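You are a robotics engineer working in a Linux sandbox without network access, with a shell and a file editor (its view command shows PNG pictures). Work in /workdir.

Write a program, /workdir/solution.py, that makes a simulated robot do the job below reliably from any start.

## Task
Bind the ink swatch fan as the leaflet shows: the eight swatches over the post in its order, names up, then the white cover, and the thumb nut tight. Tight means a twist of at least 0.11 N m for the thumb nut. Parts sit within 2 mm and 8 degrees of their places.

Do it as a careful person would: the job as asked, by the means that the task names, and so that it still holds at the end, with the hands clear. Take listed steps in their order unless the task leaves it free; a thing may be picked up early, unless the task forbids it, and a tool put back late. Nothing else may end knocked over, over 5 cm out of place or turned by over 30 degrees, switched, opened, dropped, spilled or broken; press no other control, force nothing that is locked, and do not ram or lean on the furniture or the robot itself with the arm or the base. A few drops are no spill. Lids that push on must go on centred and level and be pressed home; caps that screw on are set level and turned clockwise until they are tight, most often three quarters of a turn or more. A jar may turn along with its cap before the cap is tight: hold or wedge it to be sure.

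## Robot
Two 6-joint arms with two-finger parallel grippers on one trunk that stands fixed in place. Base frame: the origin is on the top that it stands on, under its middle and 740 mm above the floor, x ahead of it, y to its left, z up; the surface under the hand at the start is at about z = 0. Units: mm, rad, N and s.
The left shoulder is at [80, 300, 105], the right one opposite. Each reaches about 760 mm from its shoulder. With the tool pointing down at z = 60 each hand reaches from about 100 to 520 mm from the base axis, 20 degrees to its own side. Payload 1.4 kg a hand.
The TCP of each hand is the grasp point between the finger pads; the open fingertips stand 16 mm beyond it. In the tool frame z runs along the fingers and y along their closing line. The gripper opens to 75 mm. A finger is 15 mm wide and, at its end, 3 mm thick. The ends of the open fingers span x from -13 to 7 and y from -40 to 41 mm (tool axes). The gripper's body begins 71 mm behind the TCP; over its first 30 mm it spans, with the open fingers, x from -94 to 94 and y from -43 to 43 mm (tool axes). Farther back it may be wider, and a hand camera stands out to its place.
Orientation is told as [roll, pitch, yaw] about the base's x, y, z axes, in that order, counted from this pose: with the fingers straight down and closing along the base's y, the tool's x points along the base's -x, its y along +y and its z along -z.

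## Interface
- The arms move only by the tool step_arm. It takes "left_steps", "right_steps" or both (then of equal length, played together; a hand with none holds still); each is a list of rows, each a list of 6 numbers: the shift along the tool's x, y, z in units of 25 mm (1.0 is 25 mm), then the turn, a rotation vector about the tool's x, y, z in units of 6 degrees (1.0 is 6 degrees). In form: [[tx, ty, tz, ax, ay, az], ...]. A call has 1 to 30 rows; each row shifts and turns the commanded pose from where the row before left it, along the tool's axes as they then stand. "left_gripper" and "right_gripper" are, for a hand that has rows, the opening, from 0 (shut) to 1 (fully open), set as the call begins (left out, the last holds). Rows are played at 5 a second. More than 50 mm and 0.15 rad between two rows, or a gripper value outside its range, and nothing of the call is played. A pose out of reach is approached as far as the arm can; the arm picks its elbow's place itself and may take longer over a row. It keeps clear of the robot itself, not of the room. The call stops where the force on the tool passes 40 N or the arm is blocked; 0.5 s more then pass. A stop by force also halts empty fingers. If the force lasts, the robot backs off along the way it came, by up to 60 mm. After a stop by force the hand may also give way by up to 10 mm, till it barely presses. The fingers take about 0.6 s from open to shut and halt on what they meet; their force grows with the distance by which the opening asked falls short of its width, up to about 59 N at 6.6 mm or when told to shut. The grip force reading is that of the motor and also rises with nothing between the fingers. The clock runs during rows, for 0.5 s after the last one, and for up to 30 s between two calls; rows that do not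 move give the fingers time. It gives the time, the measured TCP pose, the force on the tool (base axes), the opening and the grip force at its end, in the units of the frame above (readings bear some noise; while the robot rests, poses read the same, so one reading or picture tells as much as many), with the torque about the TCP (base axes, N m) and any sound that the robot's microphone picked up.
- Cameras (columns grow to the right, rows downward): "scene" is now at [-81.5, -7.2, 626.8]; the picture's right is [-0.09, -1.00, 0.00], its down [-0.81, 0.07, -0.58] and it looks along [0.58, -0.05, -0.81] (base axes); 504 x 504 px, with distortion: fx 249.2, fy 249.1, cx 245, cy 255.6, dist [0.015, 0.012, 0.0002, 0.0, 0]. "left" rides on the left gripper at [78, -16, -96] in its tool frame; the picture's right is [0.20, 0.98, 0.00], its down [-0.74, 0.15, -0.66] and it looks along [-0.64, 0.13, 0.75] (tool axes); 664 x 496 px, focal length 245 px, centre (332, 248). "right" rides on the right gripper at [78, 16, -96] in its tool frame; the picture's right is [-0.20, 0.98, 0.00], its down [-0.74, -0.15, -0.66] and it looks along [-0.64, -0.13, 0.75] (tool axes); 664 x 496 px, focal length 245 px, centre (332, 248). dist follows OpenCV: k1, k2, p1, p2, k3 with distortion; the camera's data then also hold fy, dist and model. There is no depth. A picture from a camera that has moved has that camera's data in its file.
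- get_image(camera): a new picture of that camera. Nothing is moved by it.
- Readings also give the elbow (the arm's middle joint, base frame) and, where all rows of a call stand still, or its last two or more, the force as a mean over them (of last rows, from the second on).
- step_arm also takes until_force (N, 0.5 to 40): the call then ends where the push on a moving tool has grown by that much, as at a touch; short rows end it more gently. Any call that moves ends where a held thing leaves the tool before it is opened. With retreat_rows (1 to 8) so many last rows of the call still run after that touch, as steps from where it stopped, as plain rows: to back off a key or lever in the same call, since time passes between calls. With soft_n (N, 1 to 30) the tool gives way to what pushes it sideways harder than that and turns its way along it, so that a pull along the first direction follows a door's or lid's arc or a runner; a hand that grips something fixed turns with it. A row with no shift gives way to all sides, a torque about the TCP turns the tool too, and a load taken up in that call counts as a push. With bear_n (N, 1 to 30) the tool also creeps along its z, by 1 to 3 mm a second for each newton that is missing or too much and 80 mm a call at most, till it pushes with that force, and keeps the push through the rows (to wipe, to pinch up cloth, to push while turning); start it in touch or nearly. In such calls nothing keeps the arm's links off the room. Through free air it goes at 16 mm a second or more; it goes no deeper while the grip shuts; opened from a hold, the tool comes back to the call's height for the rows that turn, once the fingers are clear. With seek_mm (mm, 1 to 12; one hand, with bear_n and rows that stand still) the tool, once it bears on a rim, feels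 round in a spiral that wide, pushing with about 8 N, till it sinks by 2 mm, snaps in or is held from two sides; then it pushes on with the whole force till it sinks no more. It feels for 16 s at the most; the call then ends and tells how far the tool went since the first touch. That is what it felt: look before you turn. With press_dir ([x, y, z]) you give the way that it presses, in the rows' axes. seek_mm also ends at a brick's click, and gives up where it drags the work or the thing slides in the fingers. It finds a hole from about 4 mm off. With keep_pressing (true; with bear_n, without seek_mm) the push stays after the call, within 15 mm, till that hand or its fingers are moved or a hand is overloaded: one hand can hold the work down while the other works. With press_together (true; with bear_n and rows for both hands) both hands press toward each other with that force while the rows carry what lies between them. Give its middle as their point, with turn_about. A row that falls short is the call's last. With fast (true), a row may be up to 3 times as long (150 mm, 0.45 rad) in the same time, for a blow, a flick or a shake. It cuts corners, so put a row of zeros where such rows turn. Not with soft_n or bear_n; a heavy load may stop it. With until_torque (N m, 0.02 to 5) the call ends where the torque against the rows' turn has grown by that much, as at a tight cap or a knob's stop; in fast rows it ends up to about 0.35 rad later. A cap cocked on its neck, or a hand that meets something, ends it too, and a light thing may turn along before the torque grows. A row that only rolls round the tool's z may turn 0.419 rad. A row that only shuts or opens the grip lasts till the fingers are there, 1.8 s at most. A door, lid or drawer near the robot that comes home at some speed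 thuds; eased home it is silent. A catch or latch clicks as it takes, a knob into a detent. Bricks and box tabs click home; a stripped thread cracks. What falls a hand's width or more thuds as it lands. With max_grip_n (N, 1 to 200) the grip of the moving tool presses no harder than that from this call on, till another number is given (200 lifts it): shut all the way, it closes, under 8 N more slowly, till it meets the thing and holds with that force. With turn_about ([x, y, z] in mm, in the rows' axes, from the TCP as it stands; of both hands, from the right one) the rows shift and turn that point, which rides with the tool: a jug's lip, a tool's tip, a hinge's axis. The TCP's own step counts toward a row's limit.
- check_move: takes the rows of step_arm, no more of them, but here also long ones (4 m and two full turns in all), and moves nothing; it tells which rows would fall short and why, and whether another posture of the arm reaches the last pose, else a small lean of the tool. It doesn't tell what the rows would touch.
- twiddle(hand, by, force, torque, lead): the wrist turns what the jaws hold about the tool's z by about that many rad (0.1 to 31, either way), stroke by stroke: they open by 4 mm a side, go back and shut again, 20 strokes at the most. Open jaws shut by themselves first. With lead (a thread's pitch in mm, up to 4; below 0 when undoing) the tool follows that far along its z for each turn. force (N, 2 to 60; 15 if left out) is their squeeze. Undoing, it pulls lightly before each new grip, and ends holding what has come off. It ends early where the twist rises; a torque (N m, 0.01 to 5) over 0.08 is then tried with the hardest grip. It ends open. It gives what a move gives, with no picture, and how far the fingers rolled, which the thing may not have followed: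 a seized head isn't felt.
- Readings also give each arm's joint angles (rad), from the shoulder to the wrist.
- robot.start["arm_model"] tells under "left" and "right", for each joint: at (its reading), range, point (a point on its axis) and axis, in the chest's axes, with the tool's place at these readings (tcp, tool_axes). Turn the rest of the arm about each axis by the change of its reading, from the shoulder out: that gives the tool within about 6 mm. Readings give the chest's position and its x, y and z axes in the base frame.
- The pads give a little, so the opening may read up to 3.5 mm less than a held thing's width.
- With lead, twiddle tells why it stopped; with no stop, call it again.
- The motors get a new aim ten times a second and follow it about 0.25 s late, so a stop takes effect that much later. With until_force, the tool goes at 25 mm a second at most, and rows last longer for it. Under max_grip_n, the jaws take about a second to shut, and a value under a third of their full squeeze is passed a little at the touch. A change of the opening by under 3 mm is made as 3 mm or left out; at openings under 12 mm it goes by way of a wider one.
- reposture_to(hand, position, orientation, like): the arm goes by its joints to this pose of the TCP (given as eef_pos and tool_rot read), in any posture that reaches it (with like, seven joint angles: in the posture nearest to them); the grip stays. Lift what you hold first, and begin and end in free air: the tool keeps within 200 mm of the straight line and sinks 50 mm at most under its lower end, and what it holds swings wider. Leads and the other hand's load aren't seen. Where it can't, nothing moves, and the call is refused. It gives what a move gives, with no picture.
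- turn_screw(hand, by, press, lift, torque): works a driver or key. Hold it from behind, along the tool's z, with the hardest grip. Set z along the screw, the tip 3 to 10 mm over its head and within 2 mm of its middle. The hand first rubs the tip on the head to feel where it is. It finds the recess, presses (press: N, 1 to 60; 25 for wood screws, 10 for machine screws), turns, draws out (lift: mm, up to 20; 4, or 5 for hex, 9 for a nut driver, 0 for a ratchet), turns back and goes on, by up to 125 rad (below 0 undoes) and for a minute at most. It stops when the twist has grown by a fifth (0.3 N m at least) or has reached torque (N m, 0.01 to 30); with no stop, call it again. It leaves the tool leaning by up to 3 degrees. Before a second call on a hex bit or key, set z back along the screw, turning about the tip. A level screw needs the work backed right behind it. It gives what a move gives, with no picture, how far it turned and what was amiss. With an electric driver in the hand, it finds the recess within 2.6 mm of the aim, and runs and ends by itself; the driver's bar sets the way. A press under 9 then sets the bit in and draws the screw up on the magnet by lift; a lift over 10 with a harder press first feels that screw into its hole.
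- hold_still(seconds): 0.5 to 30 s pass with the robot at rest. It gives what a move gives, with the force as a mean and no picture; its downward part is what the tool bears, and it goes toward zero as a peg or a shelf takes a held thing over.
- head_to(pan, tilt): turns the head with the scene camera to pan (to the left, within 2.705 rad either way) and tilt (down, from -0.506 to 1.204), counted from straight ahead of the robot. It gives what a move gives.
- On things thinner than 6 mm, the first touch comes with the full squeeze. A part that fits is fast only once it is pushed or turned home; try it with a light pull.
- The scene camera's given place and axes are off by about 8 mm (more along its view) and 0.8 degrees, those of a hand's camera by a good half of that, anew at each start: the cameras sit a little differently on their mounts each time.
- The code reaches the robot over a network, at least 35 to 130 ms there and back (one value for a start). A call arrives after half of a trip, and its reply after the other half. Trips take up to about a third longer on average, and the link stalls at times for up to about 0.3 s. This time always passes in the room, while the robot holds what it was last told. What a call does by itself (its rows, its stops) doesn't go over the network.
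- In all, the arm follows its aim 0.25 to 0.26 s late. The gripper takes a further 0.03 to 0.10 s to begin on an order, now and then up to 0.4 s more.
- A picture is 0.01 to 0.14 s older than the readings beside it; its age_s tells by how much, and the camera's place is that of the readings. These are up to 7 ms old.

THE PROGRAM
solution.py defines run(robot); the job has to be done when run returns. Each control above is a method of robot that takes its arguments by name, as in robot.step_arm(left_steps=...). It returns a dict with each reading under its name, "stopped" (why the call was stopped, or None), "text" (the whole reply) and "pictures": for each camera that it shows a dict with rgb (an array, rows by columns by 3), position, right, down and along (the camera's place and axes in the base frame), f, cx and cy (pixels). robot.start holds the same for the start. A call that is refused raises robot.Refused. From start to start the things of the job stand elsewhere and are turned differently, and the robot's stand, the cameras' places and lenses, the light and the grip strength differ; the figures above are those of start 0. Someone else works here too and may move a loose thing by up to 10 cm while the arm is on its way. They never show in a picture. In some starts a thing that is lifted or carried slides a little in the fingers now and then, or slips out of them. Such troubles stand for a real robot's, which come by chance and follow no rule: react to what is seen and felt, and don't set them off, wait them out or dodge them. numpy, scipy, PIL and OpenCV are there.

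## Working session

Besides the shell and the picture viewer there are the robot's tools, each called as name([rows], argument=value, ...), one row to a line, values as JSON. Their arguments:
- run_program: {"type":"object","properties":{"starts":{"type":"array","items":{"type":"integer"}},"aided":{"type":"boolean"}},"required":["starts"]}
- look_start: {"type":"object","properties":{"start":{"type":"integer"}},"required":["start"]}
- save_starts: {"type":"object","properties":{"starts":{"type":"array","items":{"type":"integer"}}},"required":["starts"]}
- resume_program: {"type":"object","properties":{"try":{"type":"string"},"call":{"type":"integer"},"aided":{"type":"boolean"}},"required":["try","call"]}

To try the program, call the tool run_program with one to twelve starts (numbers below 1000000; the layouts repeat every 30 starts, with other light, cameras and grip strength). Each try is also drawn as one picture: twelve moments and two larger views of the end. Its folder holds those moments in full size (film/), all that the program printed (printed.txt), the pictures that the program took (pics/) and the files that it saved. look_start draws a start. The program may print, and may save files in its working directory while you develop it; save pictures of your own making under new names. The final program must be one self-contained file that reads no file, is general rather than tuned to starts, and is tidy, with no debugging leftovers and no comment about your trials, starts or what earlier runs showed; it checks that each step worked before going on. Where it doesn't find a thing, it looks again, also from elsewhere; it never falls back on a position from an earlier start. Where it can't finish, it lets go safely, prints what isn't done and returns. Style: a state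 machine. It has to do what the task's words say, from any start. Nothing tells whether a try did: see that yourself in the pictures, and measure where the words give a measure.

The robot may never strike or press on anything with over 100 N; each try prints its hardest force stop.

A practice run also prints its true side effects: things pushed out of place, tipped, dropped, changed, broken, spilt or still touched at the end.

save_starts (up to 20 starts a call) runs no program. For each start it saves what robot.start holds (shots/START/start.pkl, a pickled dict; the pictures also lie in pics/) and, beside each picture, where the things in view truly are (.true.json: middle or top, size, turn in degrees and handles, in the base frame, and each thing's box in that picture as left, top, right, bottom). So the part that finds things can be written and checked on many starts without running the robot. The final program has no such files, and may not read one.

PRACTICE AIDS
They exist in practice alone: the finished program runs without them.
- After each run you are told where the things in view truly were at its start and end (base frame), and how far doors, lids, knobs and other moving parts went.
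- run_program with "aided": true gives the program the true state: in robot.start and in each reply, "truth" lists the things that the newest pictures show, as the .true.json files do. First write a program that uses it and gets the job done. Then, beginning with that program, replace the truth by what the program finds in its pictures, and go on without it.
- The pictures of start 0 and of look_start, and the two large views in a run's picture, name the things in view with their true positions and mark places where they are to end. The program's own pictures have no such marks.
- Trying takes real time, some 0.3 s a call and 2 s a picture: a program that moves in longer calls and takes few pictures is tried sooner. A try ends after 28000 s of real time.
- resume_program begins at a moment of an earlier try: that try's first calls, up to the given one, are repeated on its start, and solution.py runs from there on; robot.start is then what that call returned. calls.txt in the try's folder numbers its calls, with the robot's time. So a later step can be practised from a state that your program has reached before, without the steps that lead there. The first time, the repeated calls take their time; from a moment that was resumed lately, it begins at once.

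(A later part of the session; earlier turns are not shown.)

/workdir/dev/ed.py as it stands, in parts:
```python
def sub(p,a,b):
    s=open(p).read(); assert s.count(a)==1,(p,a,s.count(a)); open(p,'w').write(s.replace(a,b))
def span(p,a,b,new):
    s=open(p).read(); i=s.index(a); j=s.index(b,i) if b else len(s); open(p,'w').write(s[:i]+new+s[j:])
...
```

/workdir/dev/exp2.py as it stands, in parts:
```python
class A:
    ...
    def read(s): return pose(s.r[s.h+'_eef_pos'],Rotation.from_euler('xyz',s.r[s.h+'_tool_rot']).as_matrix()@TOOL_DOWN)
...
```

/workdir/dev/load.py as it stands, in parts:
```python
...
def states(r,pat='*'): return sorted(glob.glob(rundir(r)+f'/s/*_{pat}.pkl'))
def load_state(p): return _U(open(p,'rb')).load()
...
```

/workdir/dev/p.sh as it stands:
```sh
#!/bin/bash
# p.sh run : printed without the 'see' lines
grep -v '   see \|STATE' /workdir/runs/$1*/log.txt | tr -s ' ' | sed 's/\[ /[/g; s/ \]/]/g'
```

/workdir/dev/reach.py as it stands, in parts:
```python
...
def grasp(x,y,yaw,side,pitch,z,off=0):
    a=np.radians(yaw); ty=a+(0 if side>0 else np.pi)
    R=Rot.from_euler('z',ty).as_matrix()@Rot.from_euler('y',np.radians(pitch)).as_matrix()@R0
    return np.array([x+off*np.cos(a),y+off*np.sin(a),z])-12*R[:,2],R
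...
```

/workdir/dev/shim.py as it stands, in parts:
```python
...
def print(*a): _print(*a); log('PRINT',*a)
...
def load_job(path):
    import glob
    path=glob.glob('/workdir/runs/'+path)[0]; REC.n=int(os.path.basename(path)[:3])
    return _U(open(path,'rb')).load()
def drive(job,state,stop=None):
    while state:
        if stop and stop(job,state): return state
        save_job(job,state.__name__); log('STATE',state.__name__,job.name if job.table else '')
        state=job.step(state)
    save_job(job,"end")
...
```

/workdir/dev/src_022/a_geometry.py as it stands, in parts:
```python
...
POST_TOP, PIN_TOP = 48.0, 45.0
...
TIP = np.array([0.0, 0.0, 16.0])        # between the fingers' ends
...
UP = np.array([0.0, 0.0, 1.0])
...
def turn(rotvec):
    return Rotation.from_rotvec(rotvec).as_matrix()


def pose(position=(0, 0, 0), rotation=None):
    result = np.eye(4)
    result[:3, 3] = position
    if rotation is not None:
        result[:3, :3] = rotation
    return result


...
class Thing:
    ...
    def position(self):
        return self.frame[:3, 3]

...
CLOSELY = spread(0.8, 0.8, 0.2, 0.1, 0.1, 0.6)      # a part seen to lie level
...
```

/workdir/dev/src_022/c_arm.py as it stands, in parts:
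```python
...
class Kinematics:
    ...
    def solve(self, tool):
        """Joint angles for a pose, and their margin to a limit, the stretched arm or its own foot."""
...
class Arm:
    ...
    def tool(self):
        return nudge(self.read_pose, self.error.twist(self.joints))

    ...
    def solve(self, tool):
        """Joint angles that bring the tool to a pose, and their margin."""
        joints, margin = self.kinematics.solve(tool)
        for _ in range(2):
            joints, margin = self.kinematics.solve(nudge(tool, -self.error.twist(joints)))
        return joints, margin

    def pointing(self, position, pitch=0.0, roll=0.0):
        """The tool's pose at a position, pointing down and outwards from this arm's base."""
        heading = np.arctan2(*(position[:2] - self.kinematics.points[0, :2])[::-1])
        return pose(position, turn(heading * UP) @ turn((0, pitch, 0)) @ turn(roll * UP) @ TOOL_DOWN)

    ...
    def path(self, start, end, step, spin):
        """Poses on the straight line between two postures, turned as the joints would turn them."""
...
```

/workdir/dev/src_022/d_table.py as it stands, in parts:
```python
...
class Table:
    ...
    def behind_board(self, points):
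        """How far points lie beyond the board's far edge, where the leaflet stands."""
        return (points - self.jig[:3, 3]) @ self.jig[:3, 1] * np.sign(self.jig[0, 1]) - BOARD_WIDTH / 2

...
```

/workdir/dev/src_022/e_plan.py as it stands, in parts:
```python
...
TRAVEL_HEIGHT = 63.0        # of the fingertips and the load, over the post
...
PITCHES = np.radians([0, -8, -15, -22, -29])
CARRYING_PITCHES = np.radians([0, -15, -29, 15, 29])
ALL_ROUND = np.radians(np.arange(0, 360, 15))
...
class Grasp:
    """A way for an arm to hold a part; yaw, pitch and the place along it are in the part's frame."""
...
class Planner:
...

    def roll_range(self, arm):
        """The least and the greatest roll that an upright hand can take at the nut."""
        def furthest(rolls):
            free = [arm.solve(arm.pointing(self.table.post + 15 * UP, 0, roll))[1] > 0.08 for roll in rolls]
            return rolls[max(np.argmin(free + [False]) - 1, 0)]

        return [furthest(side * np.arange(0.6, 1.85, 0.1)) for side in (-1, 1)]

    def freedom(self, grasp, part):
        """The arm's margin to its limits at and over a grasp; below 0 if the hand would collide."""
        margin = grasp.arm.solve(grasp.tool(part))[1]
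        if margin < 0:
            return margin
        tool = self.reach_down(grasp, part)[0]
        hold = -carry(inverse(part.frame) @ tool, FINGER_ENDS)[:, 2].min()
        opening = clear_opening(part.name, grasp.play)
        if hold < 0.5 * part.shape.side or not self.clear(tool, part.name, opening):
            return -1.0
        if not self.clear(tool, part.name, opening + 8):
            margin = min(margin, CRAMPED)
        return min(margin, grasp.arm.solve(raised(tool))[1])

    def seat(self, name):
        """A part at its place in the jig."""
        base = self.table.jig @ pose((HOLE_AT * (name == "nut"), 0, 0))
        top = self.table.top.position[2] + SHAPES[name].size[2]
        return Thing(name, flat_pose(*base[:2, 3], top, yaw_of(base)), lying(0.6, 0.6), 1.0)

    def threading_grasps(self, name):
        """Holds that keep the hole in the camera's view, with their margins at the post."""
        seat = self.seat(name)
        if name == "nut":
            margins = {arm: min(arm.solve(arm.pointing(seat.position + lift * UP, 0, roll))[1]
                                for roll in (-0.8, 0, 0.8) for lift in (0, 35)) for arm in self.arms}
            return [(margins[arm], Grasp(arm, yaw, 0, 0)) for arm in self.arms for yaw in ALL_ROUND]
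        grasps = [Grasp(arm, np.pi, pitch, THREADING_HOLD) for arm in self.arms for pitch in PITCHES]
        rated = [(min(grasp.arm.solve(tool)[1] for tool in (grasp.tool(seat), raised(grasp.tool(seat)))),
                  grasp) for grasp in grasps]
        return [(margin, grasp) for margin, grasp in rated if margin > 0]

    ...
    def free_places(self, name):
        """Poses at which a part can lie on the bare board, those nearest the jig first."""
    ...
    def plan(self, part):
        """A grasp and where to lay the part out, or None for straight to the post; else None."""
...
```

```bash
cd /workdir && cat src/f_job.py dev/shim.py dev/e_drop.py dev/load.py dev/build.sh dev/ed.py
```

```text
# ---------------------------------------------------------------- the job

GRIP_FORCE = 25.0
TURNING_FORCE = 35.0    # the pads slip on the nut at well over the twist asked for
SNUG, TIGHT = 0.09, 0.16    # N m beyond the wrist's friction; the task asks for 0.11
THREAD_PITCH = 1.0
PRESS_DEPTH = 3.0       # how far a command goes into a surface to keep a light push on it
MAX_ATTEMPTS, MAX_TOUCHES, MAX_STROKES = 12, 14, 30
HEAD_POSES = ((0.0, 0.95), (0.45, 0.95), (-0.45, 0.95), (0.0, 0.7))
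LOOKOUTS = ((-30, -190), (40, -150), (30, 220), (-40, 160))     # from the jig
FAR_LOOKOUTS = ((-110, 0), (40, 0), (-90, -300), (70, -300), (70, 320), (-90, 320))


class Job:
    """A state machine: each state is a method that returns the next one, or None at the end."""

    def __init__(self, robot):
        self.robot = robot
        self.arms = [Arm(robot, "left"), Arm(robot, "right")]
        self.arm = self.arms[0]     # the one at work
        self.table = self.planner = self.grasp = self.place = None
        self.attempts = dict.fromkeys(PARTS, 0)
        self.strokes = []           # the wrist's twist as read along each stroke on the nut
        self.tight = False

    @property
    def name(self):
        """The part that is next."""
        return PARTS[len(self.table.bound)]

    @property
    def part(self):
        return self.table.loose.get(self.name)

    def attempt(self):
        """Count another attempt at the next part; False when there have been too many."""
        self.attempts[self.name] += 1
        return self.attempts[self.name] <= MAX_ATTEMPTS

    def step(self, state):
        try:
            return state()
        except (Interrupted, self.robot.Refused) as reason:
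            print(f"{state.__name__}: {reason}")
            if state == self.give_up:
                return self.report
            return self.recover if self.table and self.attempt() else self.give_up

    # ------------------------------------------------------------ moves and looks

    def travel(self, arm, tool, **options):
        """Go up, across and down to a pose, with the other arm out of the way."""
        for other in self.arms:
            if other is not arm and np.linalg.norm(other.tool[:2, 3] - tool[:2, 3]) < 330:
                self.park(other)
        self.arm = arm
        arm.arrive(raised(arm.tool, arm.held), raised(tool, arm.held), tool, **options)

    def park(self, arm):
        """Raise a hand and draw it back, at most a little beyond its end of the board."""
        beyond = self.table.jig[1, 3] * arm.outside + BOARD_LENGTH / 2 + 130 if self.table else 0
        home = arm.pointing(np.array([280, np.clip(beyond, 330, 440) * arm.outside, 200]), PITCHES[2])
        if np.linalg.norm(arm.tool[:3, 3] - home[:3, 3]) > 30:
            arm.move(shifted(raised(arm.tool), 15 * UP), home, step=35)

    def look_at(self, point, variant=0):
        """Look at a point on the table with a hand camera; other variants look from elsewhere."""
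        arm, tool = self.planner.lookout(point, variant)
        self.travel(arm, tool, opening=FULL_OPENING)
        return self.table.observe(arm)

    def look_from_above(self):
        for arm in self.arms:
            self.park(arm)
        return self.robot.get_image(camera="scene")["pictures"]["scene"]

    def check_load(self):
        """Look at the held part; interrupts the state if it is gone or can't be made out."""
        if not (self.arm.holds() and any("load" in self.table.observe(self.arm).seen for _ in range(2))):
            raise Interrupted(f"the {self.name} part isn't as it was in the fingers")

    def release(self):
        self.arm.grip(clear_opening(self.name))
        self.arm.held = None
        self.arm.move(raised(self.arm.tool))

    def on_post(self, bottom, aim=(0, 0, 0)):
        """The tool's pose that holds the load level around the post, its underside at a height."""
        held, seat = self.arm.held, self.planner.seat(self.name).frame
        seat = shifted(seat, aim + (bottom + held.shape.size[2] - seat[2, 3]) * UP)
        if self.name == "nut":
            seat = flat_pose(*seat[:3, 3], yaw_of(self.arm.pointing(seat[:3, 3]) @ held.frame))
        return seat @ inverse(held.frame)

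    def miss(self):
        """Where the load's hole opens, counted from the top of the post."""
        load = self.arm.loads[0]
        mouth = carry(load.frame, (HOLE_AT * (load.name != "nut"), 0, -load.shape.size[2]))
        return mouth - self.table.post

    # ------------------------------------------------------------ finding things

    def survey(self):
        """Map the table with the scene camera."""
        for pan, tilt in HEAD_POSES:
            self.robot.head_to(pan=pan, tilt=tilt)
            self.table = survey(self.look_from_above())
            if self.table:
                self.planner = Planner(self.table, self.arms)
                return self.calibrate
        return self.give_up

    def calibrate(self):
        """Look over the board with both hands, which shows how far their readings are off."""
        for offset in LOOKOUTS:
            self.table.find_missing(self.look_at(self.table.jig[:3, 3] + (*offset, 0)))
        return self.locate

    def locate(self):
        """Make sure that a hand camera has seen the next part and which end has the hole."""
        for variant in range(3):
            if self.part is None or self.part.known:
                break
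            self.look_at(self.part.position, variant)
        if self.part and self.part.known:
            return self.plan
        self.table.reject(self.name)
        return self.search

    def search(self):
        """Look for a part that isn't where it was: from above, then with the hands."""
        if not self.attempt():
            return self.give_up
        self.table.find_missing(self.table.scene_view(self.look_from_above()))
        for offset in LOOKOUTS + FAR_LOOKOUTS:
            if self.part:
                return self.locate
            self.table.find_missing(self.look_at(self.table.jig[:3, 3] + (*offset, 0)))
        self.table.rejected.clear()
        return self.locate

    # ------------------------------------------------------------ carrying

    def plan(self):
        """Choose a grasp, and a place to lay the part out if it can't go straight to the post."""
        if not self.attempt():
            return self.give_up
        plan = self.planner.plan(self.part)
        if plan is None:
            return self.drag
        self.grasp, self.place = plan
        log("plan", self.name, self.grasp.arm.side, round(np.degrees(self.grasp.pitch)), self.grasp.along, self.grasp.play, None if self.place is None else (self.place[:3, 3], round(np.degrees(yaw_of(self.place)))))
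        return self.pick

    def pick(self):
        """Bring the fingers beside the part, shut them and lift it."""
        arm, planned = self.grasp.arm, self.part
        normal = planned.frame[:3, 2]
        self.planner.setbacks[self.name, self.grasp.key] += 1
        self.travel(arm, shifted(self.planner.reach_down(self.grasp, planned)[0], 22 * normal),
                    opening=clear_opening(self.name, self.grasp.play))
        for approach in range(5):
            seen = self.name in self.table.observe(arm).seen
            if not seen:
                self.table.doubt(self.name)
            if not (seen and self.part.resembles(planned)):
                arm.move(raised(arm.tool))
                return self.locate
            tool, room = self.planner.reach_down(self.grasp, self.part)
            miss = twist_between(arm.tool, shifted(tool, 5 * normal))
            if np.linalg.norm(miss[:3]) < 2.2 and np.linalg.norm(miss[3:]) < 0.015:
                break
            arm.arrive(shifted(tool, 5 * normal))
        else:
            raise Interrupted(f"the hand doesn't get to the {self.name} part")
        arm.sink(shifted(tool, -PRESS_DEPTH * (room < 0.5) * UP))
        arm.grip(0, rows=5, max_grip_n=GRIP_FORCE)
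        log("grip", approach, arm.opening, arm.reading("grasp_force"), tw(twist_between(tool, arm.tool)))
        part = self.table.loose.pop(self.name)
        arm.held = part.at(inverse(arm.tool) @ part.frame)
        if arm.holds():
            arm.move(shifted(arm.tool, 25 * UP), step=10)
        self.check_load()
        self.planner.setbacks[self.name, self.grasp.key] -= 1
        log("in hand", arm.held.frame[:3, 3])
        return self.thread if self.place is None else self.lay_out

    def drag(self):
        """Drag a part that can't be taken where it lies towards the open board, with a light push on its top."""
        way = self.planner.drag(self.part)
        log("drag", way and (way[0].side, way[1][:3, 3], way[2][:3, 3]))
        if way:
            arm, start, end = way
            self.travel(arm, shifted(start, 20 * UP), opening=DRAGGING_OPENING)
            if self.name in self.table.observe(arm).seen:
                arm.arrive(shifted(start, 8 * UP))
                arm.sink(shifted(start, -2 * PRESS_DEPTH * UP))
                arm.move(shifted(end, -2 * PRESS_DEPTH * UP), step=3)
                log("dragged", arm.tool[:3, 3] - end[:3, 3], arm.reading("ft_force"))
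                self.part.frame = shifted(self.part.frame, (arm.tool - start)[:3, 3] * (1, 1, 0))
            arm.move(raised(arm.tool))
        self.table.doubt(self.name)
        return self.locate

    def lay_out(self):
        """Lay the part down on the board, to take it again by a better hold."""
        arm = self.arm
        self.travel(arm, shifted(setting_down(arm.held, self.place), 12 * UP))
        self.table.observe(arm)
        if not arm.holds():
            raise Interrupted(f"the {self.name} part is no longer in the fingers")
        arm.sink(setting_down(arm.held, self.place))
        self.table.loose[self.name] = arm.held.at(self.place, ROUGHLY)
        self.release()
        self.table.observe(arm)
        log("laid", self.part and self.part.known, self.part and tw(twist_between(self.place, self.part.frame)))
        return self.locate

    def recover(self):
        """After a stop or a slip: go on with what the hand still holds, or else look for it."""
        arm = self.arm
        if self.table.nut:
            arm.grip(clear_opening("nut"))
            arm.held = None
            arm.move(raised(arm.tool))
            return self.regrip
        if arm.held:
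            arm.grip(0, rows=4)
        if arm.holds():
            arm.move(raised(arm.tool, arm.held), step=10)
            if "load" in self.table.observe(arm).seen and self.place is None:
                return self.thread
            self.place = self.planner.place_for(arm)
            return self.give_up if self.place is None else self.lay_out
        near_post = arm.held and np.linalg.norm(self.miss()[:2]) < 30
        self.release()
        return self.confirm if near_post else self.locate

    # ------------------------------------------------------------ binding

    def thread(self):
        """Let the hole down on the post in light touches till it slips over."""
        arm, is_nut = self.arm, self.name == "nut"
        self.travel(arm, self.on_post(POST_TOP + 9))
        self.check_load()
        bias = np.zeros(3)
        for touch in range(MAX_TOUCHES):
            sweep = 0.25 * np.sqrt(max(touch - 3, 0)) * np.array([np.cos(2.4 * touch), np.sin(2.4 * touch), 0])
            aim = bias + sweep
            if arm.solve(self.on_post(POST_TOP))[1] < 0:
                break
            for _ in range(3):
                arm.arrive(self.on_post(POST_TOP + 4, aim))
                if np.linalg.norm((self.miss() - aim)[:2]) < 1.0:
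                    break
            arm.sink(self.on_post(POST_TOP - 7, aim), step=1)
            if -4 < self.miss()[2] < -1.5 and not is_nut:
                arm.sink(self.on_post(POST_TOP - 10, aim), step=1)
            self.check_load()
            miss, lean = self.miss(), tilt_of(arm.loads[0].frame)
            log("touch", miss, "aim", aim, round(np.degrees(lean), 1), arm.reading("ft_force"), arm.held.frame[:3, 3])
            if miss[2] < (-2 if is_nut else -3.5):
                if np.linalg.norm(miss[:2]) < 3 and (is_nut or lean < np.radians(3)):
                    return self.start_nut if is_nut else self.lower
            elif abs(miss[2]) < 2:
                # The part rests on the post, so its seen height tells how deep the camera misjudges it.
                ray = self.table.post - arm.camera[:3, 3]
                bias += 0.6 * (np.clip(ray * miss[2] / ray[2], -2, 2) - bias)
        self.place = self.planner.place_for(arm)
        return self.give_up if self.place is None else self.lay_out

    def lower(self):
        """Guide the plate down between the pins and let it go just over the stack."""
        arm, stack = self.arm, self.table.top.position[2]
        low = self.on_post(stack)
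        arm.sink(shifted(low, (stack + 1 - carry(low, FINGER_ENDS)[:, 2].min()) * UP), step=3)
        self.check_load()
        log("lowered", self.miss()[:2], tw(twist_between(self.planner.seat(self.name).frame, arm.loads[0].frame)), arm.reading("ft_force"))
        if tilt_of(arm.loads[0].frame) > np.radians(5):
            raise Interrupted(f"the {self.name} part is caught on a pin")
        self.release()
        return self.confirm

    def confirm(self):
        """See that the part lies at its place on the post."""
        seat = self.planner.seat(self.name)
        for variant in range(3):
            view = self.look_at(seat.position, variant) if variant else self.table.observe(self.arm)
            if self.table.accept(view, seat):
                log("bound", tw(twist_between(self.table.jig, seat.frame)))
                return self.regrip if self.table.nut else self.locate
        return self.search

    def start_nut(self):
        """The nut has caught on the thread; from here on it is turned and never lifted."""
        nut = self.arm.loads[0]
        self.table.nut = nut.at(flat_pose(*self.table.post[:2], nut.position[2], 0), ON_POST)
        self.arm.held = None
        self.arm.grip(0, rows=1, max_grip_n=TURNING_FORCE)
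        return self.turn_nut

    def turn_nut(self):
        """One clockwise stroke under a light push, cut short when the twist shows the nut tight.

        It also ends when the pads begin to roll off a nut that has stopped turning.
        """
        arm, post = self.arm, self.table.post
        start = arm.tool
        room = wrap(yaw_of(start) - yaw_of(arm.pointing(post))) - self.planner.roll_range(arm)[0]
        angles = np.linspace(0, room, 2 + int(room / 0.125))
        idle = np.median(sum(self.strokes[:4], []) or [0.1])
        self.strokes.append([])
        for section in np.array_split(angles, 1 + len(angles) // 7):
            arm.follow([pose(post - (PRESS_DEPTH + THREAD_PITCH * angle / (2 * np.pi)) * UP,
                             turn(-angle * UP)) @ shifted(start, -post) for angle in section])
            self.strokes[-1].append(arm.reading("torque")[2])
            twists = np.array(sum(self.strokes[-3:], [])) - idle
            self.tight = (twists > TIGHT).sum() >= 2
            if self.tight or twists.max() > SNUG and np.linalg.norm((arm.tool - start)[:2, 3]) > 2:
                break
        log("stroke", round(room, 2), self.strokes[-1], arm.opening, arm.tool[:3, 3] - post, "idle", round(idle, 3))
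        self.table.nut.frame = shifted(self.table.nut.frame, -THREAD_PITCH * section[-1] / (2 * np.pi) * UP)
        arm.grip(clear_opening("nut") + 8, rows=2)
        return self.regrip

    def regrip(self):
        """Turn the open hand back and look at the nut: it is done, or is taken for another stroke."""
        arm, nut = self.arm, self.table.nut
        last_roll = self.planner.roll_range(arm)[1]

        def around(roll, lift=0.0):
            return arm.pointing(nut.position + (TIP[2] - 6 + lift) * UP, 0, roll)

        if np.linalg.norm(arm.tool[:3, 3] - around(0)[:3, 3]) > 12:
            self.travel(arm, around(0, 20), opening=clear_opening("nut") + 8)
        roll = wrap(yaw_of(arm.tool) - yaw_of(around(0)))
        arm.follow([around(r, 3) for r in np.linspace(roll, last_roll, 3 + int((last_roll - roll) / 0.13))])
        arm.arrive(around(last_roll))
        seen = "nut" in self.table.observe(arm).seen
        gap = nut.position[2] - NUT_HEIGHT - self.table.top.position[2]
        log("nut", seen, round(gap, 1), arm.tool[:3, 3] - around(last_roll)[:3, 3])
        if seen and self.tight and gap < 2:
            return self.finish
        self.tight = False
        if len(self.strokes) >= MAX_STROKES:
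            return self.give_up
        arm.grip(0, rows=4, max_grip_n=TURNING_FORCE)
        if abs(arm.opening - grip_width("nut")) > 3:
            raise Interrupted("the nut isn't between the fingers")
        return self.turn_nut

    # ------------------------------------------------------------ ending

    def finish(self):
        for arm in self.arms:
            self.park(arm)
        return self.report

    def give_up(self):
        """Set down what is held, on the board or else on what lies under it, and take the hands away."""
        arm = self.arm
        if arm.holds():
            self.place = self.planner.place_for(arm)
            if self.place is None:
                corners = arm.loads[0].corners()
                drop = (corners[:, 2] - self.table.heights(corners)).min()
                arm.move(shifted(arm.tool, (3 - drop) * UP), step=5)
            else:
                self.travel(arm, setting_down(arm.held, self.place))
        arm.grip(FULL_OPENING)
        arm.held = None
        return self.finish

    def report(self):
        left = PARTS[len(self.table.bound):] if self.table else PARTS
        if self.tight:
            print("The fan is bound and its nut is tight.")
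        elif self.table and self.table.nut:
            print("Not done: the nut is on the post, but not known to be tight.")
        else:
            print("Not done: these parts are not on the post:", ", ".join(left))


def run(robot):
    job = Job(robot)
    state = job.survey
    while state:
        state = job.step(state)


# ---- development only
import pickle, time, os, traceback
np.set_printoptions(suppress=True, linewidth=220, precision=2)
def tw(t): return np.r_[t[:3], np.degrees(t[3:])].round(1)
class Rec:
    def __init__(s, robot): s.r=robot; s.start=robot.start; s.Refused=robot.Refused; s.calls=[]; s.n=0; s.t=0
    def __getattr__(s, name):
        def f(**kw):
            r=getattr(s.r,name)(**kw); s.n+=1; s.t=r.get('time_s',s.t)
            s.calls.append((name,kw,{**r,'pictures':{c:{k:v for k,v in p.items() if k!='rgb'} for c,p in r.get('pictures',{}).items()}}))
            if r.get('stopped'): log('STOPPED',name,r['stopped'])
            if name not in('step_arm','get_image') or any(k in kw for k in('bear_n','until_force','until_torque')): log('TEXT',name,[l for l in r['text'].split('\n') if not l.startswith(('left_','right_','chest','head','time'))])
            for k in r:
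                if 'sound' in k and r[k]: log('SOUND',r[k])
            return r
        return f
REC=None; FIX=[]
_print=print
def print(*a): _print(*a); log('PRINT',*a)
LOG=[]
def log(*a): LOG.append(' '.join(str(x) for x in (f'[{REC.n} {REC.t:.0f}s]',*a))); open('log.txt','a').write(LOG[-1]+'\n')
_observe=Table.observe
def observe(self,arm,*a,**k):
    v=_observe(self,arm,*a,**k); d=v.debug
    FIX.append((arm.side,d['joints'],d['twist'],d['remaining'],d['total'],REC.n))
    log('   see',arm.side[0],tw(d['innovation']),f"n{d['tries']}",d['total'],' '.join(f'{n[:3]}{m.hits}/{m.count}' for n,m in d['matches'].items()),getattr(v,'load_match',''),d['holes'] or '')
    im=v.rgb*(0.6+0.4*v.clear[...,None]); im=cv2.resize(im[:340],None,fx=2,fy=2,interpolation=cv2.INTER_CUBIC).clip(0,255).astype(np.uint8).copy()
    for t in d['things']+([arm.held.at(v.carrier@arm.held.frame)] if arm.held else []):
        for p in v.project(carry(t.frame,t.shape.points)):
            if np.abs(p).max()<2000: cv2.circle(im,tuple(((p+.5)*2-.5).round().astype(int)),1,(0,255,255),-1)
    os.makedirs('o',exist_ok=True); cv2.imwrite(f'o/{REC.n:03d}.jpg',im[...,::-1],[cv2.IMWRITE_JPEG_QUALITY,88])
    return v
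Table.observe=observe
class _P(pickle.Pickler):
    def persistent_id(s,o):
        if o is REC: return 'REC'
        if isinstance(o,(type,np.ndarray)):
            for k,v in globals().items():
                if v is o and (isinstance(o,np.ndarray) or o.__module__==Job.__module__): return k
        for k,v in SHAPES.items():
            if v is o: return 'S:'+k
class _U(pickle.Unpickler):
    def persistent_load(s,k): return SHAPES[k[2:]] if k.startswith('S:') else globals()[k]
def save_job(job,state):
    os.makedirs('s',exist_ok=True)
    for a in job.arms: a.reply={k:v for k,v in a.reply.items() if k!='pictures'}
    with open(f's/{REC.n:03d}_{state}.pkl','wb') as f: _P(f).dump(job)
def load_job(path):
    import glob
    path=glob.glob('/workdir/runs/'+path)[0]; REC.n=int(os.path.basename(path)[:3])
    return _U(open(path,'rb')).load()
def drive(job,state,stop=None):
    while state:
        if stop and stop(job,state): return state
        save_job(job,state.__name__); log('STATE',state.__name__,job.name if job.table else '')
        state=job.step(state)
    save_job(job,"end")
def _run(robot):
    job=Job(robot); drive(job,job.survey)
def run(robot):
    global REC
    REC=Rec(robot); t0=time.time()
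    try: (experiment if 'experiment' in globals() else _run)(REC)
    except Exception as e: log(traceback.format_exc()); _print('CRASH',repr(e))
    _print('real',round(time.time()-t0),'cpu',round(time.process_time()))
    pickle.dump((robot.start,REC.calls,FIX),open('log.pkl','wb'))
def inject(job,seed,span=50,names=PARTS):
    rnd=np.random.default_rng(seed); due={n:int(rnd.integers(2,span)) for n in names}
    play=Arm.play
    def patched(self,frames,opening=None,**options):
        name=self.held and self.held.name
        if name in due and opening is None and self.holds() and not job.table.nut:
            k=due[name]
            if k>=len(frames): due[name]-=len(frames)
            else:
                del due[name]
                if k: play(self,frames[:k])
                log('DROP',name,self.loads[0].position-job.table.jig[:3,3]*(1,1,0),round(np.degrees(yaw_of(self.loads[0].frame))))
                play(self,frames[k:k+2]+frames[k:k+2][-1:],grip_width(name)+5)
                play(self,[self.command]*3,0)
                self.command=self.command
                raise Interrupted('test drop')
        play(self,frames,opening,**options)
    Arm.play=patched
def experiment(robot):
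    job=Job(robot); inject(job,int(abs(robot.start['left_eef_pos'][2])*1000+abs(robot.start['right_eef_pos'][0])*10)+SEED)
    drive(job,job.survey)
SEED=1
import pickle,json,sys,time,glob
exec(''.join(open(f).read() for f in sorted(glob.glob('/workdir/src/*.py'))))
def log(*a): pass
np.set_printoptions(suppress=True,linewidth=220,precision=2)
def short(n): return n.replace(' swatch','').replace('fan front ','').replace('thumb ','').replace('fan back cover','back')
def truth(s): return {short(t['name']):t for t in json.load(open(f'/workdir/shots/{s}/pics/000_scene.true.json'))['things']}
def start(s): return pickle.load(open(f'/workdir/shots/{s}/start.pkl','rb'))
def tw(t): return np.r_[t[:3],np.degrees(t[3:])]
def overlay(view,things,sc=2,rows=340):
    im=view.rgb*(0.6+0.4*view.clear[...,None]); im=cv2.resize(im[:rows],None,fx=sc,fy=sc,interpolation=cv2.INTER_CUBIC).clip(0,255).astype(np.uint8).copy()
    for t in things:
        for p in view.project(carry(t.frame,t.shape.points)):
            if np.abs(p).max()<2000: cv2.circle(im,tuple(((p+.5)*sc-.5).round().astype(int)),1,(0,255,255),-1)
    return im[...,::-1]
def line(v):
    d=v.debug; return f"innov {tw(d['innovation']).round(1)} n{d['tries']} {d['total']} "+' '.join(f'{n[:3]}{m.hits}/{m.count}' for n,m in d['matches'].items())+' '+' '.join(f"H{n[:3]}{np.array(h,float).round(2)}" for n,h in d['holes'].items())
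import os
class _U(pickle.Unpickler):
    def persistent_load(s,k): return None if k=='REC' else SHAPES[k[2:]] if k.startswith('S:') else globals()[k]
def rundir(r): return sorted(glob.glob(f'/workdir/runs/{r}*'))[0]
def states(r,pat='*'): return sorted(glob.glob(rundir(r)+f'/s/*_{pat}.pkl'))
def load_state(p): return _U(open(p,'rb')).load()
_cache={}
def run_pictures(r):
    if r not in _cache:
        s,calls,fix=pickle.load(open(rundir(r)+'/log.pkl','rb'))
        calls=[('pad',{},{})]*int(open(rundir(r)+'/log.txt').readline()[1:].split()[0])+calls
        files=[f for f in sorted(glob.glob(rundir(r)+'/pics/*.png'),key=lambda f:int(os.path.basename(f).split('_')[0])) if not os.path.basename(f).startswith('000')]
        idx=[i+1 for i,c in enumerate(calls) if c[0]=='get_image']
        files=files[len(files)-len(idx):]
        _cache[r]=calls,dict(zip(idx,files))
    return _cache[r]
class Replay:
    def __init__(s,r,n): s.r,s.n=r,n
    def get_image(s,camera):
        calls,files=run_pictures(s.r); p=dict(calls[s.n-1][2]['pictures'][camera]); p['rgb']=cv2.imread(files[s.n])[...,::-1].copy()
        return {'pictures':{camera:p}}
#!/bin/bash
cd /workdir; cat src/*.py dev/shim.py "$@" > solution.py; python3 -m py_compile solution.py && wc -l solution.py
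def sub(p,a,b):
    s=open(p).read(); assert s.count(a)==1,(p,a,s.count(a)); open(p,'w').write(s.replace(a,b))
def span(p,a,b,new):
    s=open(p).read(); i=s.index(a); j=s.index(b,i) if b else len(s); open(p,'w').write(s[:i]+new+s[j:])
A,B,C,D,E,F=['/workdir/src/'+n+'.py' for n in 'a_geometry b_vision c_arm d_table e_plan f_job'.split()]
```

```bash
cd /workdir && dev/p.sh 022_start18 | tail -30; cat > dev/x20.py <<'E'
exec(open('dev/load.py').read())
for p in states('022_start18','plan')[-12:]:
    j=load_state(p)
    if j.name!='nut': continue
    part=j.part; P=j.planner
    print(p[-14:],part.position,part.leans,part.doubt is CLOSELY,'jig',j.table.jig[:3,3],'behind',j.table.behind_board(part.position[None]))
    for arm in j.arms:
        for pitch in CARRYING_PITCHES:
            r=[]
            for yaw in ALL_ROUND:
                g=Grasp(arm,yaw,pitch,0)
                r.append((round(arm.solve(g.tool(part))[1],2),round(P.freedom(g,part),2)))
            print(arm.side,round(np.degrees(pitch)),' '.join(f'{a}/{b}' for a,b in r if a>0))
    break
E
python3 dev/x20.py
```

```text
[499 952s] dragged [5.23 -1.47 -5.32] [8.7, 1.1, -0.3]
[502 955s] refit nut 52 62 0.83 True [29.6 0.8 -0. 0. 0. 0.]
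[502 955s] drag ('right', array([494.25, -292.54, 40.27]), array([463.67, -309.56, 40.27]))
[507 966s] dragged [3.7 3.32 -7.44] [3.7, 0.5, 0.2]
[510 969s] refit nut 58 62 0.94 True [27.5 13. 0. -0. 0. 3.7]
[510 969s] drag ('right', array([491.45, -293.44, 40.39]), array([507.44, -262.3 , 40.39]))
[515 980s] dragged [1.01 -4.9 0.51] [-3.4, 0.0, -0.4]
[518 984s] refit nut 56 62 0.9 True [-14.6 -26. 0. 0. 0. 3.3]
[518 984s] drag ('right', array([497.7 , -293.16, 40.27]), array([483.51, -325.15, 40.27]))
[523 995s] dragged [0.83 1.12 -5.29] [3.5, 0.5, 0.8]
[526 998s] refit nut 54 62 0.87 True [13.2 31. -0. 0. -0. -0.3]
[526 998s] drag ('right', array([497.79, -293.17, 40.27]), array([465.89, -278.78, 40.27]))
[531 1008s] dragged [2.51 -3.54 -7.21] [1.6, -0.4, -0.2]
[534 1012s] refit nut 58 62 0.94 True [29.7 -11.2 0. -0. 0. -0.5]
[534 1012s] drag ('right', array([498.35, -293.91, 40.27]), array([495.16, -259.06, 40.27]))
[539 1022s] dragged [3.02 -2.81 1.86] [1.0, -0.9, 0.8]
[542 1026s] refit nut 56 62 0.9 True [0.4 -29.9 -0. 0. 0. 1.1]
[542 1026s] drag ('right', array([498.6 , -291.89, 40.27]), array([502.46, -326.68, 40.27]))
[547 1037s] dragged [-1.07 2.12 1.2] [-0.7, 1.2, 1.4]
[550 1040s] refit nut 51 62 0.82 True [-1.9 29.2 -0. -0. -0. 0.1]
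[550 1040s] drag ('right', array([499.64, -295.18, 40.27]), array([478.87, -267.01, 40.27]))
[555 1051s] dragged [2.95 -3.43 -5.24] [2.7, -0.5, -1.2]
[558 1054s] refit nut 57 62 0.92 True [19.1 -23.6 0. -0. 0. 0.1]
[558 1054s] drag ('right', array([501.3 , -294.38, 40.27]), array([480.49, -266.24, 40.27]))
[563 1064s] dragged [0.99 -3.85 -7.43] [4.1, -0.1, 0.5]
[566 1068s] refit nut 54 62 0.87 True [20.9 -23.9 -0. -0. 0. -0.5]
[566 1068s] drag ('right', array([502.46, -294.12, 40.27]), array([467.65, -297.75, 40.27]))
[571 1078s] dragged [2.18 0.76 -4.74] [4.8, 1.4, 0.3]
[574 1082s] refit nut 52 62 0.84 True [34.1 2.5 0. 0. -0. 0.3]
[576 1086s] PRINT Not done: these parts are not on the post: nut
s/486_plan.pkl [ 499.02 -295.77   23.  ] False True jig [370.58 -51.73  19.5 ] behind [-15.81]
left 0 
left -15 
left -29 
left 15 
left 29 
right 0 0.03/-1.0 0.07/-1.0 0.12/-1.0 0.17/-1.0 0.21/0.02 0.25/-1.0 0.04/-1.0 0.06/-1.0 0.26/-1.0 0.22/0.03 0.18/-1.0 0.13/-1.0 0.09/-1.0 0.04/-1.0 0.01/-1.0
right -15 0.38/0.3 0.38/-1.0 0.37/-1.0 0.36/-1.0 0.34/-1.0 0.32/-1.0 0.23/-1.0 0.13/-1.0 0.09/-1.0 0.18/-1.0 0.27/0.07 0.33/-1.0 0.35/-1.0 0.37/-1.0 0.38/-1.0
right -29 0.58/0.51 0.58/0.51 0.56/0.48 0.52/0.44 0.46/0.38 0.38/0.22 0.19/-1.0 0.1/-1.0 0.33/0.13 0.43/0.34 0.49/0.42 0.54/0.47 0.57/0.5
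right 15 0.16/-1.0 0.33/0.15 0.13/-1.0 0.15/-1.0 0.38/-1.0 0.22/-1.0 0.03/-1.0
right 29 0.07/-1.0 0.37/0.19 0.19/0.19 0.2/0.2 0.43/0.29 0.17/-1.0
```

look_start(start=18)

```text
time_s: 0.0
left_eef_pos: [396.9, 295.6, 125.6]
left_tool_rot: [-0.007, 0.018, 0.0]
left_ft_force: [0.0, -0.3, -0.1]
left_torque: [-0.01, 0.01, 0.01]
left_width: 74.9
left_grasp_force: 0.0
left_joint angles: [0.009, 0.445, 0.0, 1.279, 1.435, 1.564, 0.009]
left_elbow: [193.8, 298.9, 343.1]
right_eef_pos: [398.8, -296.5, 126.7]
right_tool_rot: [0.005, 0.021, 0.005]
right_ft_force: [1.0, 0.2, 1.5]
right_torque: [-0.02, -0.01, -0.01]
right_width: 74.9
right_grasp_force: 0.1
right_joint angles: [0.007, 0.459, 0.0, 1.257, 1.447, 1.566, 0.002]
right_elbow: [197.0, -299.1, 341.9]
chest position: [-0.2, -0.1, 105.1]
chest axes: [[1.0, 0.0, 0.0], [0.0, 1.0, 0.0], [0.0, 0.0, 1.0]]
head pan, tilt: [-0.105, 0.981]
pictures: runs/023_start18/pics/000_scene.png, runs/023_start18/pics/000_right.png, runs/023_start18/pics/000_left.png
```

```bash
cd /workdir && dev/p.sh 022_start18 | tail -62 | head -34; cat > dev/x20.py <<'E'
exec(open('dev/load.py').read())
for p in states('022_start18','plan')[-12:]:
    j=load_state(p)
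    if j.name!='nut': continue
    part=j.part; P=j.planner
    print(p[-14:],part.position,part.leans,part.doubt is CLOSELY,'jig',j.table.jig[:3,3],'post',j.table.post)
    th=P.threading_grasps('nut'); print({g.arm.side:m for m,g in th})
    print(len(P.free_places('nut')))
    t=time.time(); print(P.plan(part),time.time()-t)
    for arm in j.arms:
        print(arm.side,[[round(arm.solve(arm.pointing(P.seat('nut').position+lift*UP,0,roll))[1],3) for roll in (-.8,0,.8)] for lift in (0,35)])
        print(arm.solve(arm.pointing(P.seat('nut').position+35*UP,0,0)))
    break
E
python3 dev/x20.py
```

```text
[410 785s] grip 1 37.0 21.5 [-0.1 0.3 1.2 0. -0.4 -0.1]
[412 786s] in hand [43.49 0.35 36.58]
[419 802s] refit grey 96 110 0.87 True [1. 0.4 0. -0. 0. 0.3]
[419 802s] laid True [1. 0.4 0. 0. 0. 0.3]
[419 802s] plan grey left -8 40.0 14.0 None
[426 821s] grip 1 37.3 21.3 [-0.3 0.8 1.4 0.1 -0.1 0.3]
[428 822s] in hand [-39.55 0.13 21.45]
[433 833s] touch [0.05 0.97 -7.46] aim [0. 0. 0.] 0.3 [2.1, -0.7, 2.0] [-39.42 0.19 21.46]
[435 834s] lowered [0.31 0.35] [0.1 0.4 0.8 -0.4 -0.3 -0.2] [1.8, -1.1, 2.0]
[438 837s] accept 99 110 1.0 True [-0.31 0.56 0.01] [-0. -0. -0.16]
[438 837s] bound [-0.3 0.6 16. 0. 0. -0.2]
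[438 837s] plan cover left -8 40.0 14.0 None
[444 850s] grip 1 37.6 21.3 [-0.7 -0.9 -1.5 0.3 0.1 0.1]
[445 851s] DROP cover [63.62 197.75 34.41] -179
[447 855s] PRINT pick: test drop
[452 862s] find cover 0.74 [430.58 146.27]
[454 866s] refit cover 96 96 1.0 True [1.2 -0.2 0. -0. -0. 0.7]
[454 866s] plan cover left -8 40.0 14.0 None
[462 879s] grip 2 37.6 21.4 [0. 0. -1.1 0.4 0.2 -0.1]
[464 880s] in hand [-40.49 0.47 16.1]
[469 894s] touch [-0.02 0.77 -1.04] aim [0. 0. 0.] 0.4 [3.0, -2.3, 5.2] [-41.07 0.93 16.89]
[472 901s] touch [0.55 -0.38 -8.85] aim [0.18 -0.53 -0.62] 0.2 [-0.7, 1.7, 0.2] [-41.22 0.93 17.1]
[474 902s] lowered [0.59 -0.38] [0.4 -0.4 3.6 -0.3 -0. -0.2] [1.6, -1.9, 3.8]
[477 906s] accept 108 110 1.0 False [-0.09 0.49 0.01] [-0. -0. -0.1]
[477 906s] bound [-0.1 0.5 19. 0. 0. -0.1]
[477 906s] drag ('right', array([494.4 , -296.2 , 40.27]), array([464.2 , -278.5 , 40.27]))
[483 923s] dragged [4.07 -5.13 -6.66] [2.7, -0.1, 0.0]
[486 927s] refit nut 55 62 0.89 True [26.5 -12.4 -0. 0. 0. 0.1]
[486 927s] drag ('right', array([494.88, -295.81, 40.27]), array([495.07, -260.81, 40.27]))
[491 937s] dragged [-2.04 -3.87 1.29] [-2.0, -0.6, 0.5]
[494 941s] refit nut 53 62 0.83 True [1.1 -27.8 -0. 0. 0. -0.6]
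[494 941s] drag ('right', array([494.14, -292.6 , 40.27]), array([459.14, -292.03, 40.27]))
[499 952s] dragged [5.23 -1.47 -5.32] [8.7, 1.1, -0.3]
[502 955s] refit nut 52 62 0.83 True [29.6 0.8 -0. 0. 0. 0.]
s/486_plan.pkl [ 499.02 -295.77   23.  ] False True jig [370.58 -51.73  19.5 ] post [369.79  -6.74  48.  ]
{'left': np.float64(-0.008712327054363422), 'right': np.float64(-0.30778880438366407)}
3952
None 0.41965246200561523
left [[np.float64(0.222), np.float64(0.159), np.float64(0.207)], [np.float64(0.073), np.float64(-0.009), np.float64(0.055)]]
(array([ 0.77,  0.89,  0.7 ,  1.54,  1.58, -0.02]), np.float64(-0.008712327054363422))
right [[np.float64(0.01), np.float64(-0.088), np.float64(0.016)], [np.float64(-0.207), np.float64(-0.308), np.float64(-0.2)]]
(array([ 0.74,  1.13,  0.24,  1.84,  1.54, -0.05]), np.float64(-0.30778880438366407))
```

```bash
cd /workdir && cat > dev/x21.py <<'E'
exec(open('dev/load.py').read())
seen={}
for r in sorted(glob.glob('runs/0[12][0-9]_start*')):
    n=os.path.basename(r)
    if int(n[:3])<19 or not os.path.exists(r+'/s'): continue
    ps=sorted(glob.glob(r+'/s/*_plan.pkl'))
    if not ps: continue
    try: j=load_state(ps[-1])
    except Exception as e: continue
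    P=j.planner; top=np.r_[j.table.post[:2],50]
    out=[]
    for pitch in np.radians([0,-4,-8,-12]):
        m=[min(a.solve(pose(top+lift*UP,turn(roll*UP)@a.pointing(top,pitch)[:3,:3]))[1] for roll in (-1.2,-.8,0,.8,1.2) for lift in (0,30)) for a in j.arms]
        out.append(np.round(m,2))
    if out[0].max()<0.3: print(n,j.table.post[:2].round(),*out)
E
python3 dev/x21.py
```

```text
019_start12 [319.  -6.] [ 0.22 -0.05] [0.32 0.09] [0.35 0.14] [0.39 0.17]
019_start13 [322.  11.] [0.18 0.13] [0.29 0.25] [0.33 0.29] [0.36 0.32]
019_start17 [323. -48.] [0.1  0.08] [0.21 0.19] [0.28 0.22] [0.33 0.25]
019_start7 [375. 102.] [ 0.26 -0.22] [ 0.34 -0.2 ] [ 0.37 -0.18] [ 0.4  -0.16]
019_start9 [327.  -1.] [0.22 0.1 ] [0.32 0.21] [0.35 0.25] [0.38 0.29]
020_start9 [327.  -1.] [0.22 0.09] [0.33 0.21] [0.36 0.25] [0.39 0.29]
021_start20 [375. 114.] [ 0.22 -0.2 ] [ 0.3  -0.18] [ 0.33 -0.17] [ 0.36 -0.15]
021_start21 [311. -48.] [0.02 0.18] [0.17 0.27] [0.23 0.31] [0.27 0.34]
021_start22 [378.  49.] [ 0.21 -0.26] [ 0.3  -0.21] [ 0.34 -0.04] [0.37 0.03]
021_start28 [367. 107.] [ 0.18 -0.15] [ 0.28 -0.15] [ 0.32 -0.15] [ 0.35 -0.15]
021_start9 [327.  -1.] [0.22 0.09] [0.32 0.21] [0.36 0.25] [0.39 0.29]
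022_start1 [277.  11.] [0.25 0.26] [0.33 0.34] [0.36 0.38] [0.39 0.4 ]
022_start18 [370.  -7.] [ 0.03 -0.3 ] [ 0.17 -0.05] [0.24 0.06] [0.28 0.11]
022_start2 [318.  55.] [ 0.26 -0.06] [0.34 0.12] [0.38 0.19] [0.4  0.23]
022_start4 [329.  48.] [ 0.2 -0.1] [0.28 0.09] [0.31 0.16] [0.34 0.2 ]
022_start6 [371.  45.] [ 0.19 -0.28] [ 0.29 -0.26] [ 0.33 -0.25] [ 0.36 -0.09]
022_start8 [280.  62.] [0.29 0.19] [0.36 0.28] [0.38 0.35] [0.41 0.38]
```

```bash
cd /workdir && cat > dev/ed1.py <<'E'
exec(open('dev/ed.py').read())
sub(E,'''CARRYING_PITCHES =''','''NUT_PITCHES = np.radians([0, -4, -8, -12])
CARRYING_PITCHES =''')
span(E,'    def roll_range(self, arm):','    def freedom(','''    def around_post(self, arm, pitch, roll, height):
        """The tool's pose with the fingertips at a height on the post's axis, turned about that by a roll."""
        tips = np.r_[self.table.post[:2], height]
        return pose(tips, turn(roll * UP) @ arm.pointing(tips, pitch)[:3, :3]) @ pose(-TIP)

    def roll_range(self, grasp):
        """The least and the greatest roll that a hand can take with the nut on the post."""
        def furthest(rolls):
            free = [grasp.arm.solve(self.around_post(grasp.arm, grasp.pitch, roll, POST_TOP))[1] > 0.08
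                    for roll in rolls]
            return rolls[max(np.argmin(free + [False]) - 1, 0)]

        return [furthest(side * np.arange(0.6, 1.85, 0.1)) for side in (-1, 1)]

''')
sub(E,'''            margins = {arm: min(arm.solve(arm.pointing(seat.position + lift * UP, 0, roll))[1]
                                for roll in (-0.8, 0, 0.8) for lift in (0, 35)) for arm in self.arms}
            return [(margins[arm], Grasp(arm, yaw, 0, 0)) for arm in self.arms for yaw in ALL_ROUND]
''','''            for pitch in NUT_PITCHES:
                margins = {arm: min(arm.solve(self.around_post(arm, pitch, roll, height))[1]
                                    for roll in (-0.8, 0, 0.8) for height in (PIN_TOP, TRAVEL_HEIGHT + 5))
                           for arm in self.arms}
                if max(margins.values()) > 0.1:
                    break
            return [(margins[arm], Grasp(arm, yaw, pitch, 0)) for arm in self.arms for yaw in ALL_ROUND]
''')
sub(F,'self.planner.roll_range(arm)[0]','self.planner.roll_range(self.grasp)[0]')
sub(F,'self.planner.roll_range(arm)[1]','self.planner.roll_range(self.grasp)[1]')
sub(F,'return arm.pointing(nut.position + (TIP[2] - 6 + lift) * UP, 0, roll)','return self.planner.around_post(arm, self.grasp.pitch, roll, nut.position[2] - 6 + lift)')
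E
python3 dev/ed1.py; python3 dev/x20.py; cat > dev/e_res.py <<'E'
def experiment(robot):
    job=load_job('022_start18/s/477_plan.pkl'); drive(job,job.plan)
E
ls runs/022_start18/s | tail -30 | head -8; dev/build.sh dev/e_res.py
```

```text
s/486_plan.pkl [ 499.02 -295.77   23.  ] False True jig [370.58 -51.73  19.5 ] post [369.79  -6.74  48.  ]
{'left': np.float64(0.15853801100261067), 'right': np.float64(-0.06632449107624172)}
3952
(<__main__.Grasp object at 0x7f38c9ad2a50>, array([[ -0.02,  -1.  ,   0.  , 290.59],
       [  1.  ,  -0.02,   0.  , -53.12],
       [  0.  ,   0.  ,   1.  ,  23.  ],
       [  0.  ,   0.  ,   0.  ,   1.  ]])) 0.8939254283905029
left [[np.float64(0.222), np.float64(0.159), np.float64(0.207)], [np.float64(0.073), np.float64(-0.009), np.float64(0.055)]]
(array([ 0.77,  0.89,  0.7 ,  1.54,  1.58, -0.02]), np.float64(-0.008712327054363422))
right [[np.float64(0.01), np.float64(-0.088), np.float64(0.016)], [np.float64(-0.207), np.float64(-0.308), np.float64(-0.2)]]
(array([ 0.74,  1.13,  0.24,  1.84,  1.54, -0.05]), np.float64(-0.30778880438366407))
508_locate.pkl
510_drag.pkl
510_plan.pkl
516_locate.pkl
518_drag.pkl
518_plan.pkl
524_locate.pkl
526_drag.pkl
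1955 solution.py
```

resume_program(try="022_start18", call=477)

```text
start 18: the program ran to its end; ended at 1238 s after 156 calls; force stops 0; side effects: none; picture: runs/024_start18/film.png
truly, at the start (base frame, mm): red swatch middle [302.0, 85.0, 20.0], turned 0.0 degrees; orange swatch middle [438.0, 85.0, 20.0], turned -180.0 degrees; yellow swatch middle [438.0, -235.0, 20.0], turned 0.0 degrees; green swatch middle [302.0, 225.0, 20.0], turned 0.0 degrees; blue swatch middle [302.0, -165.0, 20.0], turned -180.0 degrees; purple swatch middle [438.0, 225.0, 20.0], turned -180.0 degrees; brown swatch middle [438.0, -165.0, 20.0], turned 0.0 degrees; grey swatch middle [302.0, 155.0, 20.0], turned -180.0 degrees; fan front cover middle [438.0, 155.0, 21.0], turned 0.0 degrees; thumb nut middle [493.0, -286.0, 17.0], turned 135.0 degrees; fan back cover middle [370.0, -40.0, 32.0], turned -90.0 degrees; beige project board middle [370.0, -40.0, 23.0], turned -90.0 degrees; leaflet middle [625.0, -55.0, 133.0], turned -89.0 degrees; green t-shirt middle [571.0, 648.0, 34.0], its own corners (two of the hem, then the upper outer ends) [[539.0, 637.0, 13.0], [565.0, 630.0, 5.0], [629.0, 562.0, 5.0], [544.0, 748.0, 6.0]], the middle of its top edge [615.0, 665.0, 6.0], 21% lying open; shirt basket middle [570.0, 650.0, 43.0], turned -90.0 degrees; folded red t-shirt middle [145.0, 655.0, 31.0], turned -89.0 degrees
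truly, at the end (base frame, mm): red swatch middle [369.0, -40.0, 21.0], turned -90.0 degrees; orange swatch middle [370.0, -40.0, 23.0], turned -90.0 degrees; blue swatch middle [370.0, -40.0, 29.0], turned -90.0 degrees; purple swatch middle [370.0, -40.0, 31.0], turned -90.0 degrees; fan front cover middle [370.0, -40.0, 37.0], turned -90.0 degrees; thumb nut middle [370.0, 5.0, 45.0], turned 129.0 degrees; folded red t-shirt middle [145.0, 655.0, 31.0], turned -89.0 degrees; folded red t-shirt middle [155.0, 659.0, 10.0], turned -91.0 degrees; green t-shirt middle [571.0, 648.0, 34.0], its own corners (two of the hem, then the upper outer ends) [[539.0, 637.0, 13.0], [565.0, 630.0, 5.0], [629.0, 562.0, 5.0], [544.0, 748.0, 6.0]], the middle of its top edge [615.0, 665.0, 6.0], 21% lying open; shirt basket middle [570.0, 650.0, 43.0], turned -90.0 degrees
The fan is bound and its nut is tight.
real 1010 cpu 11
```

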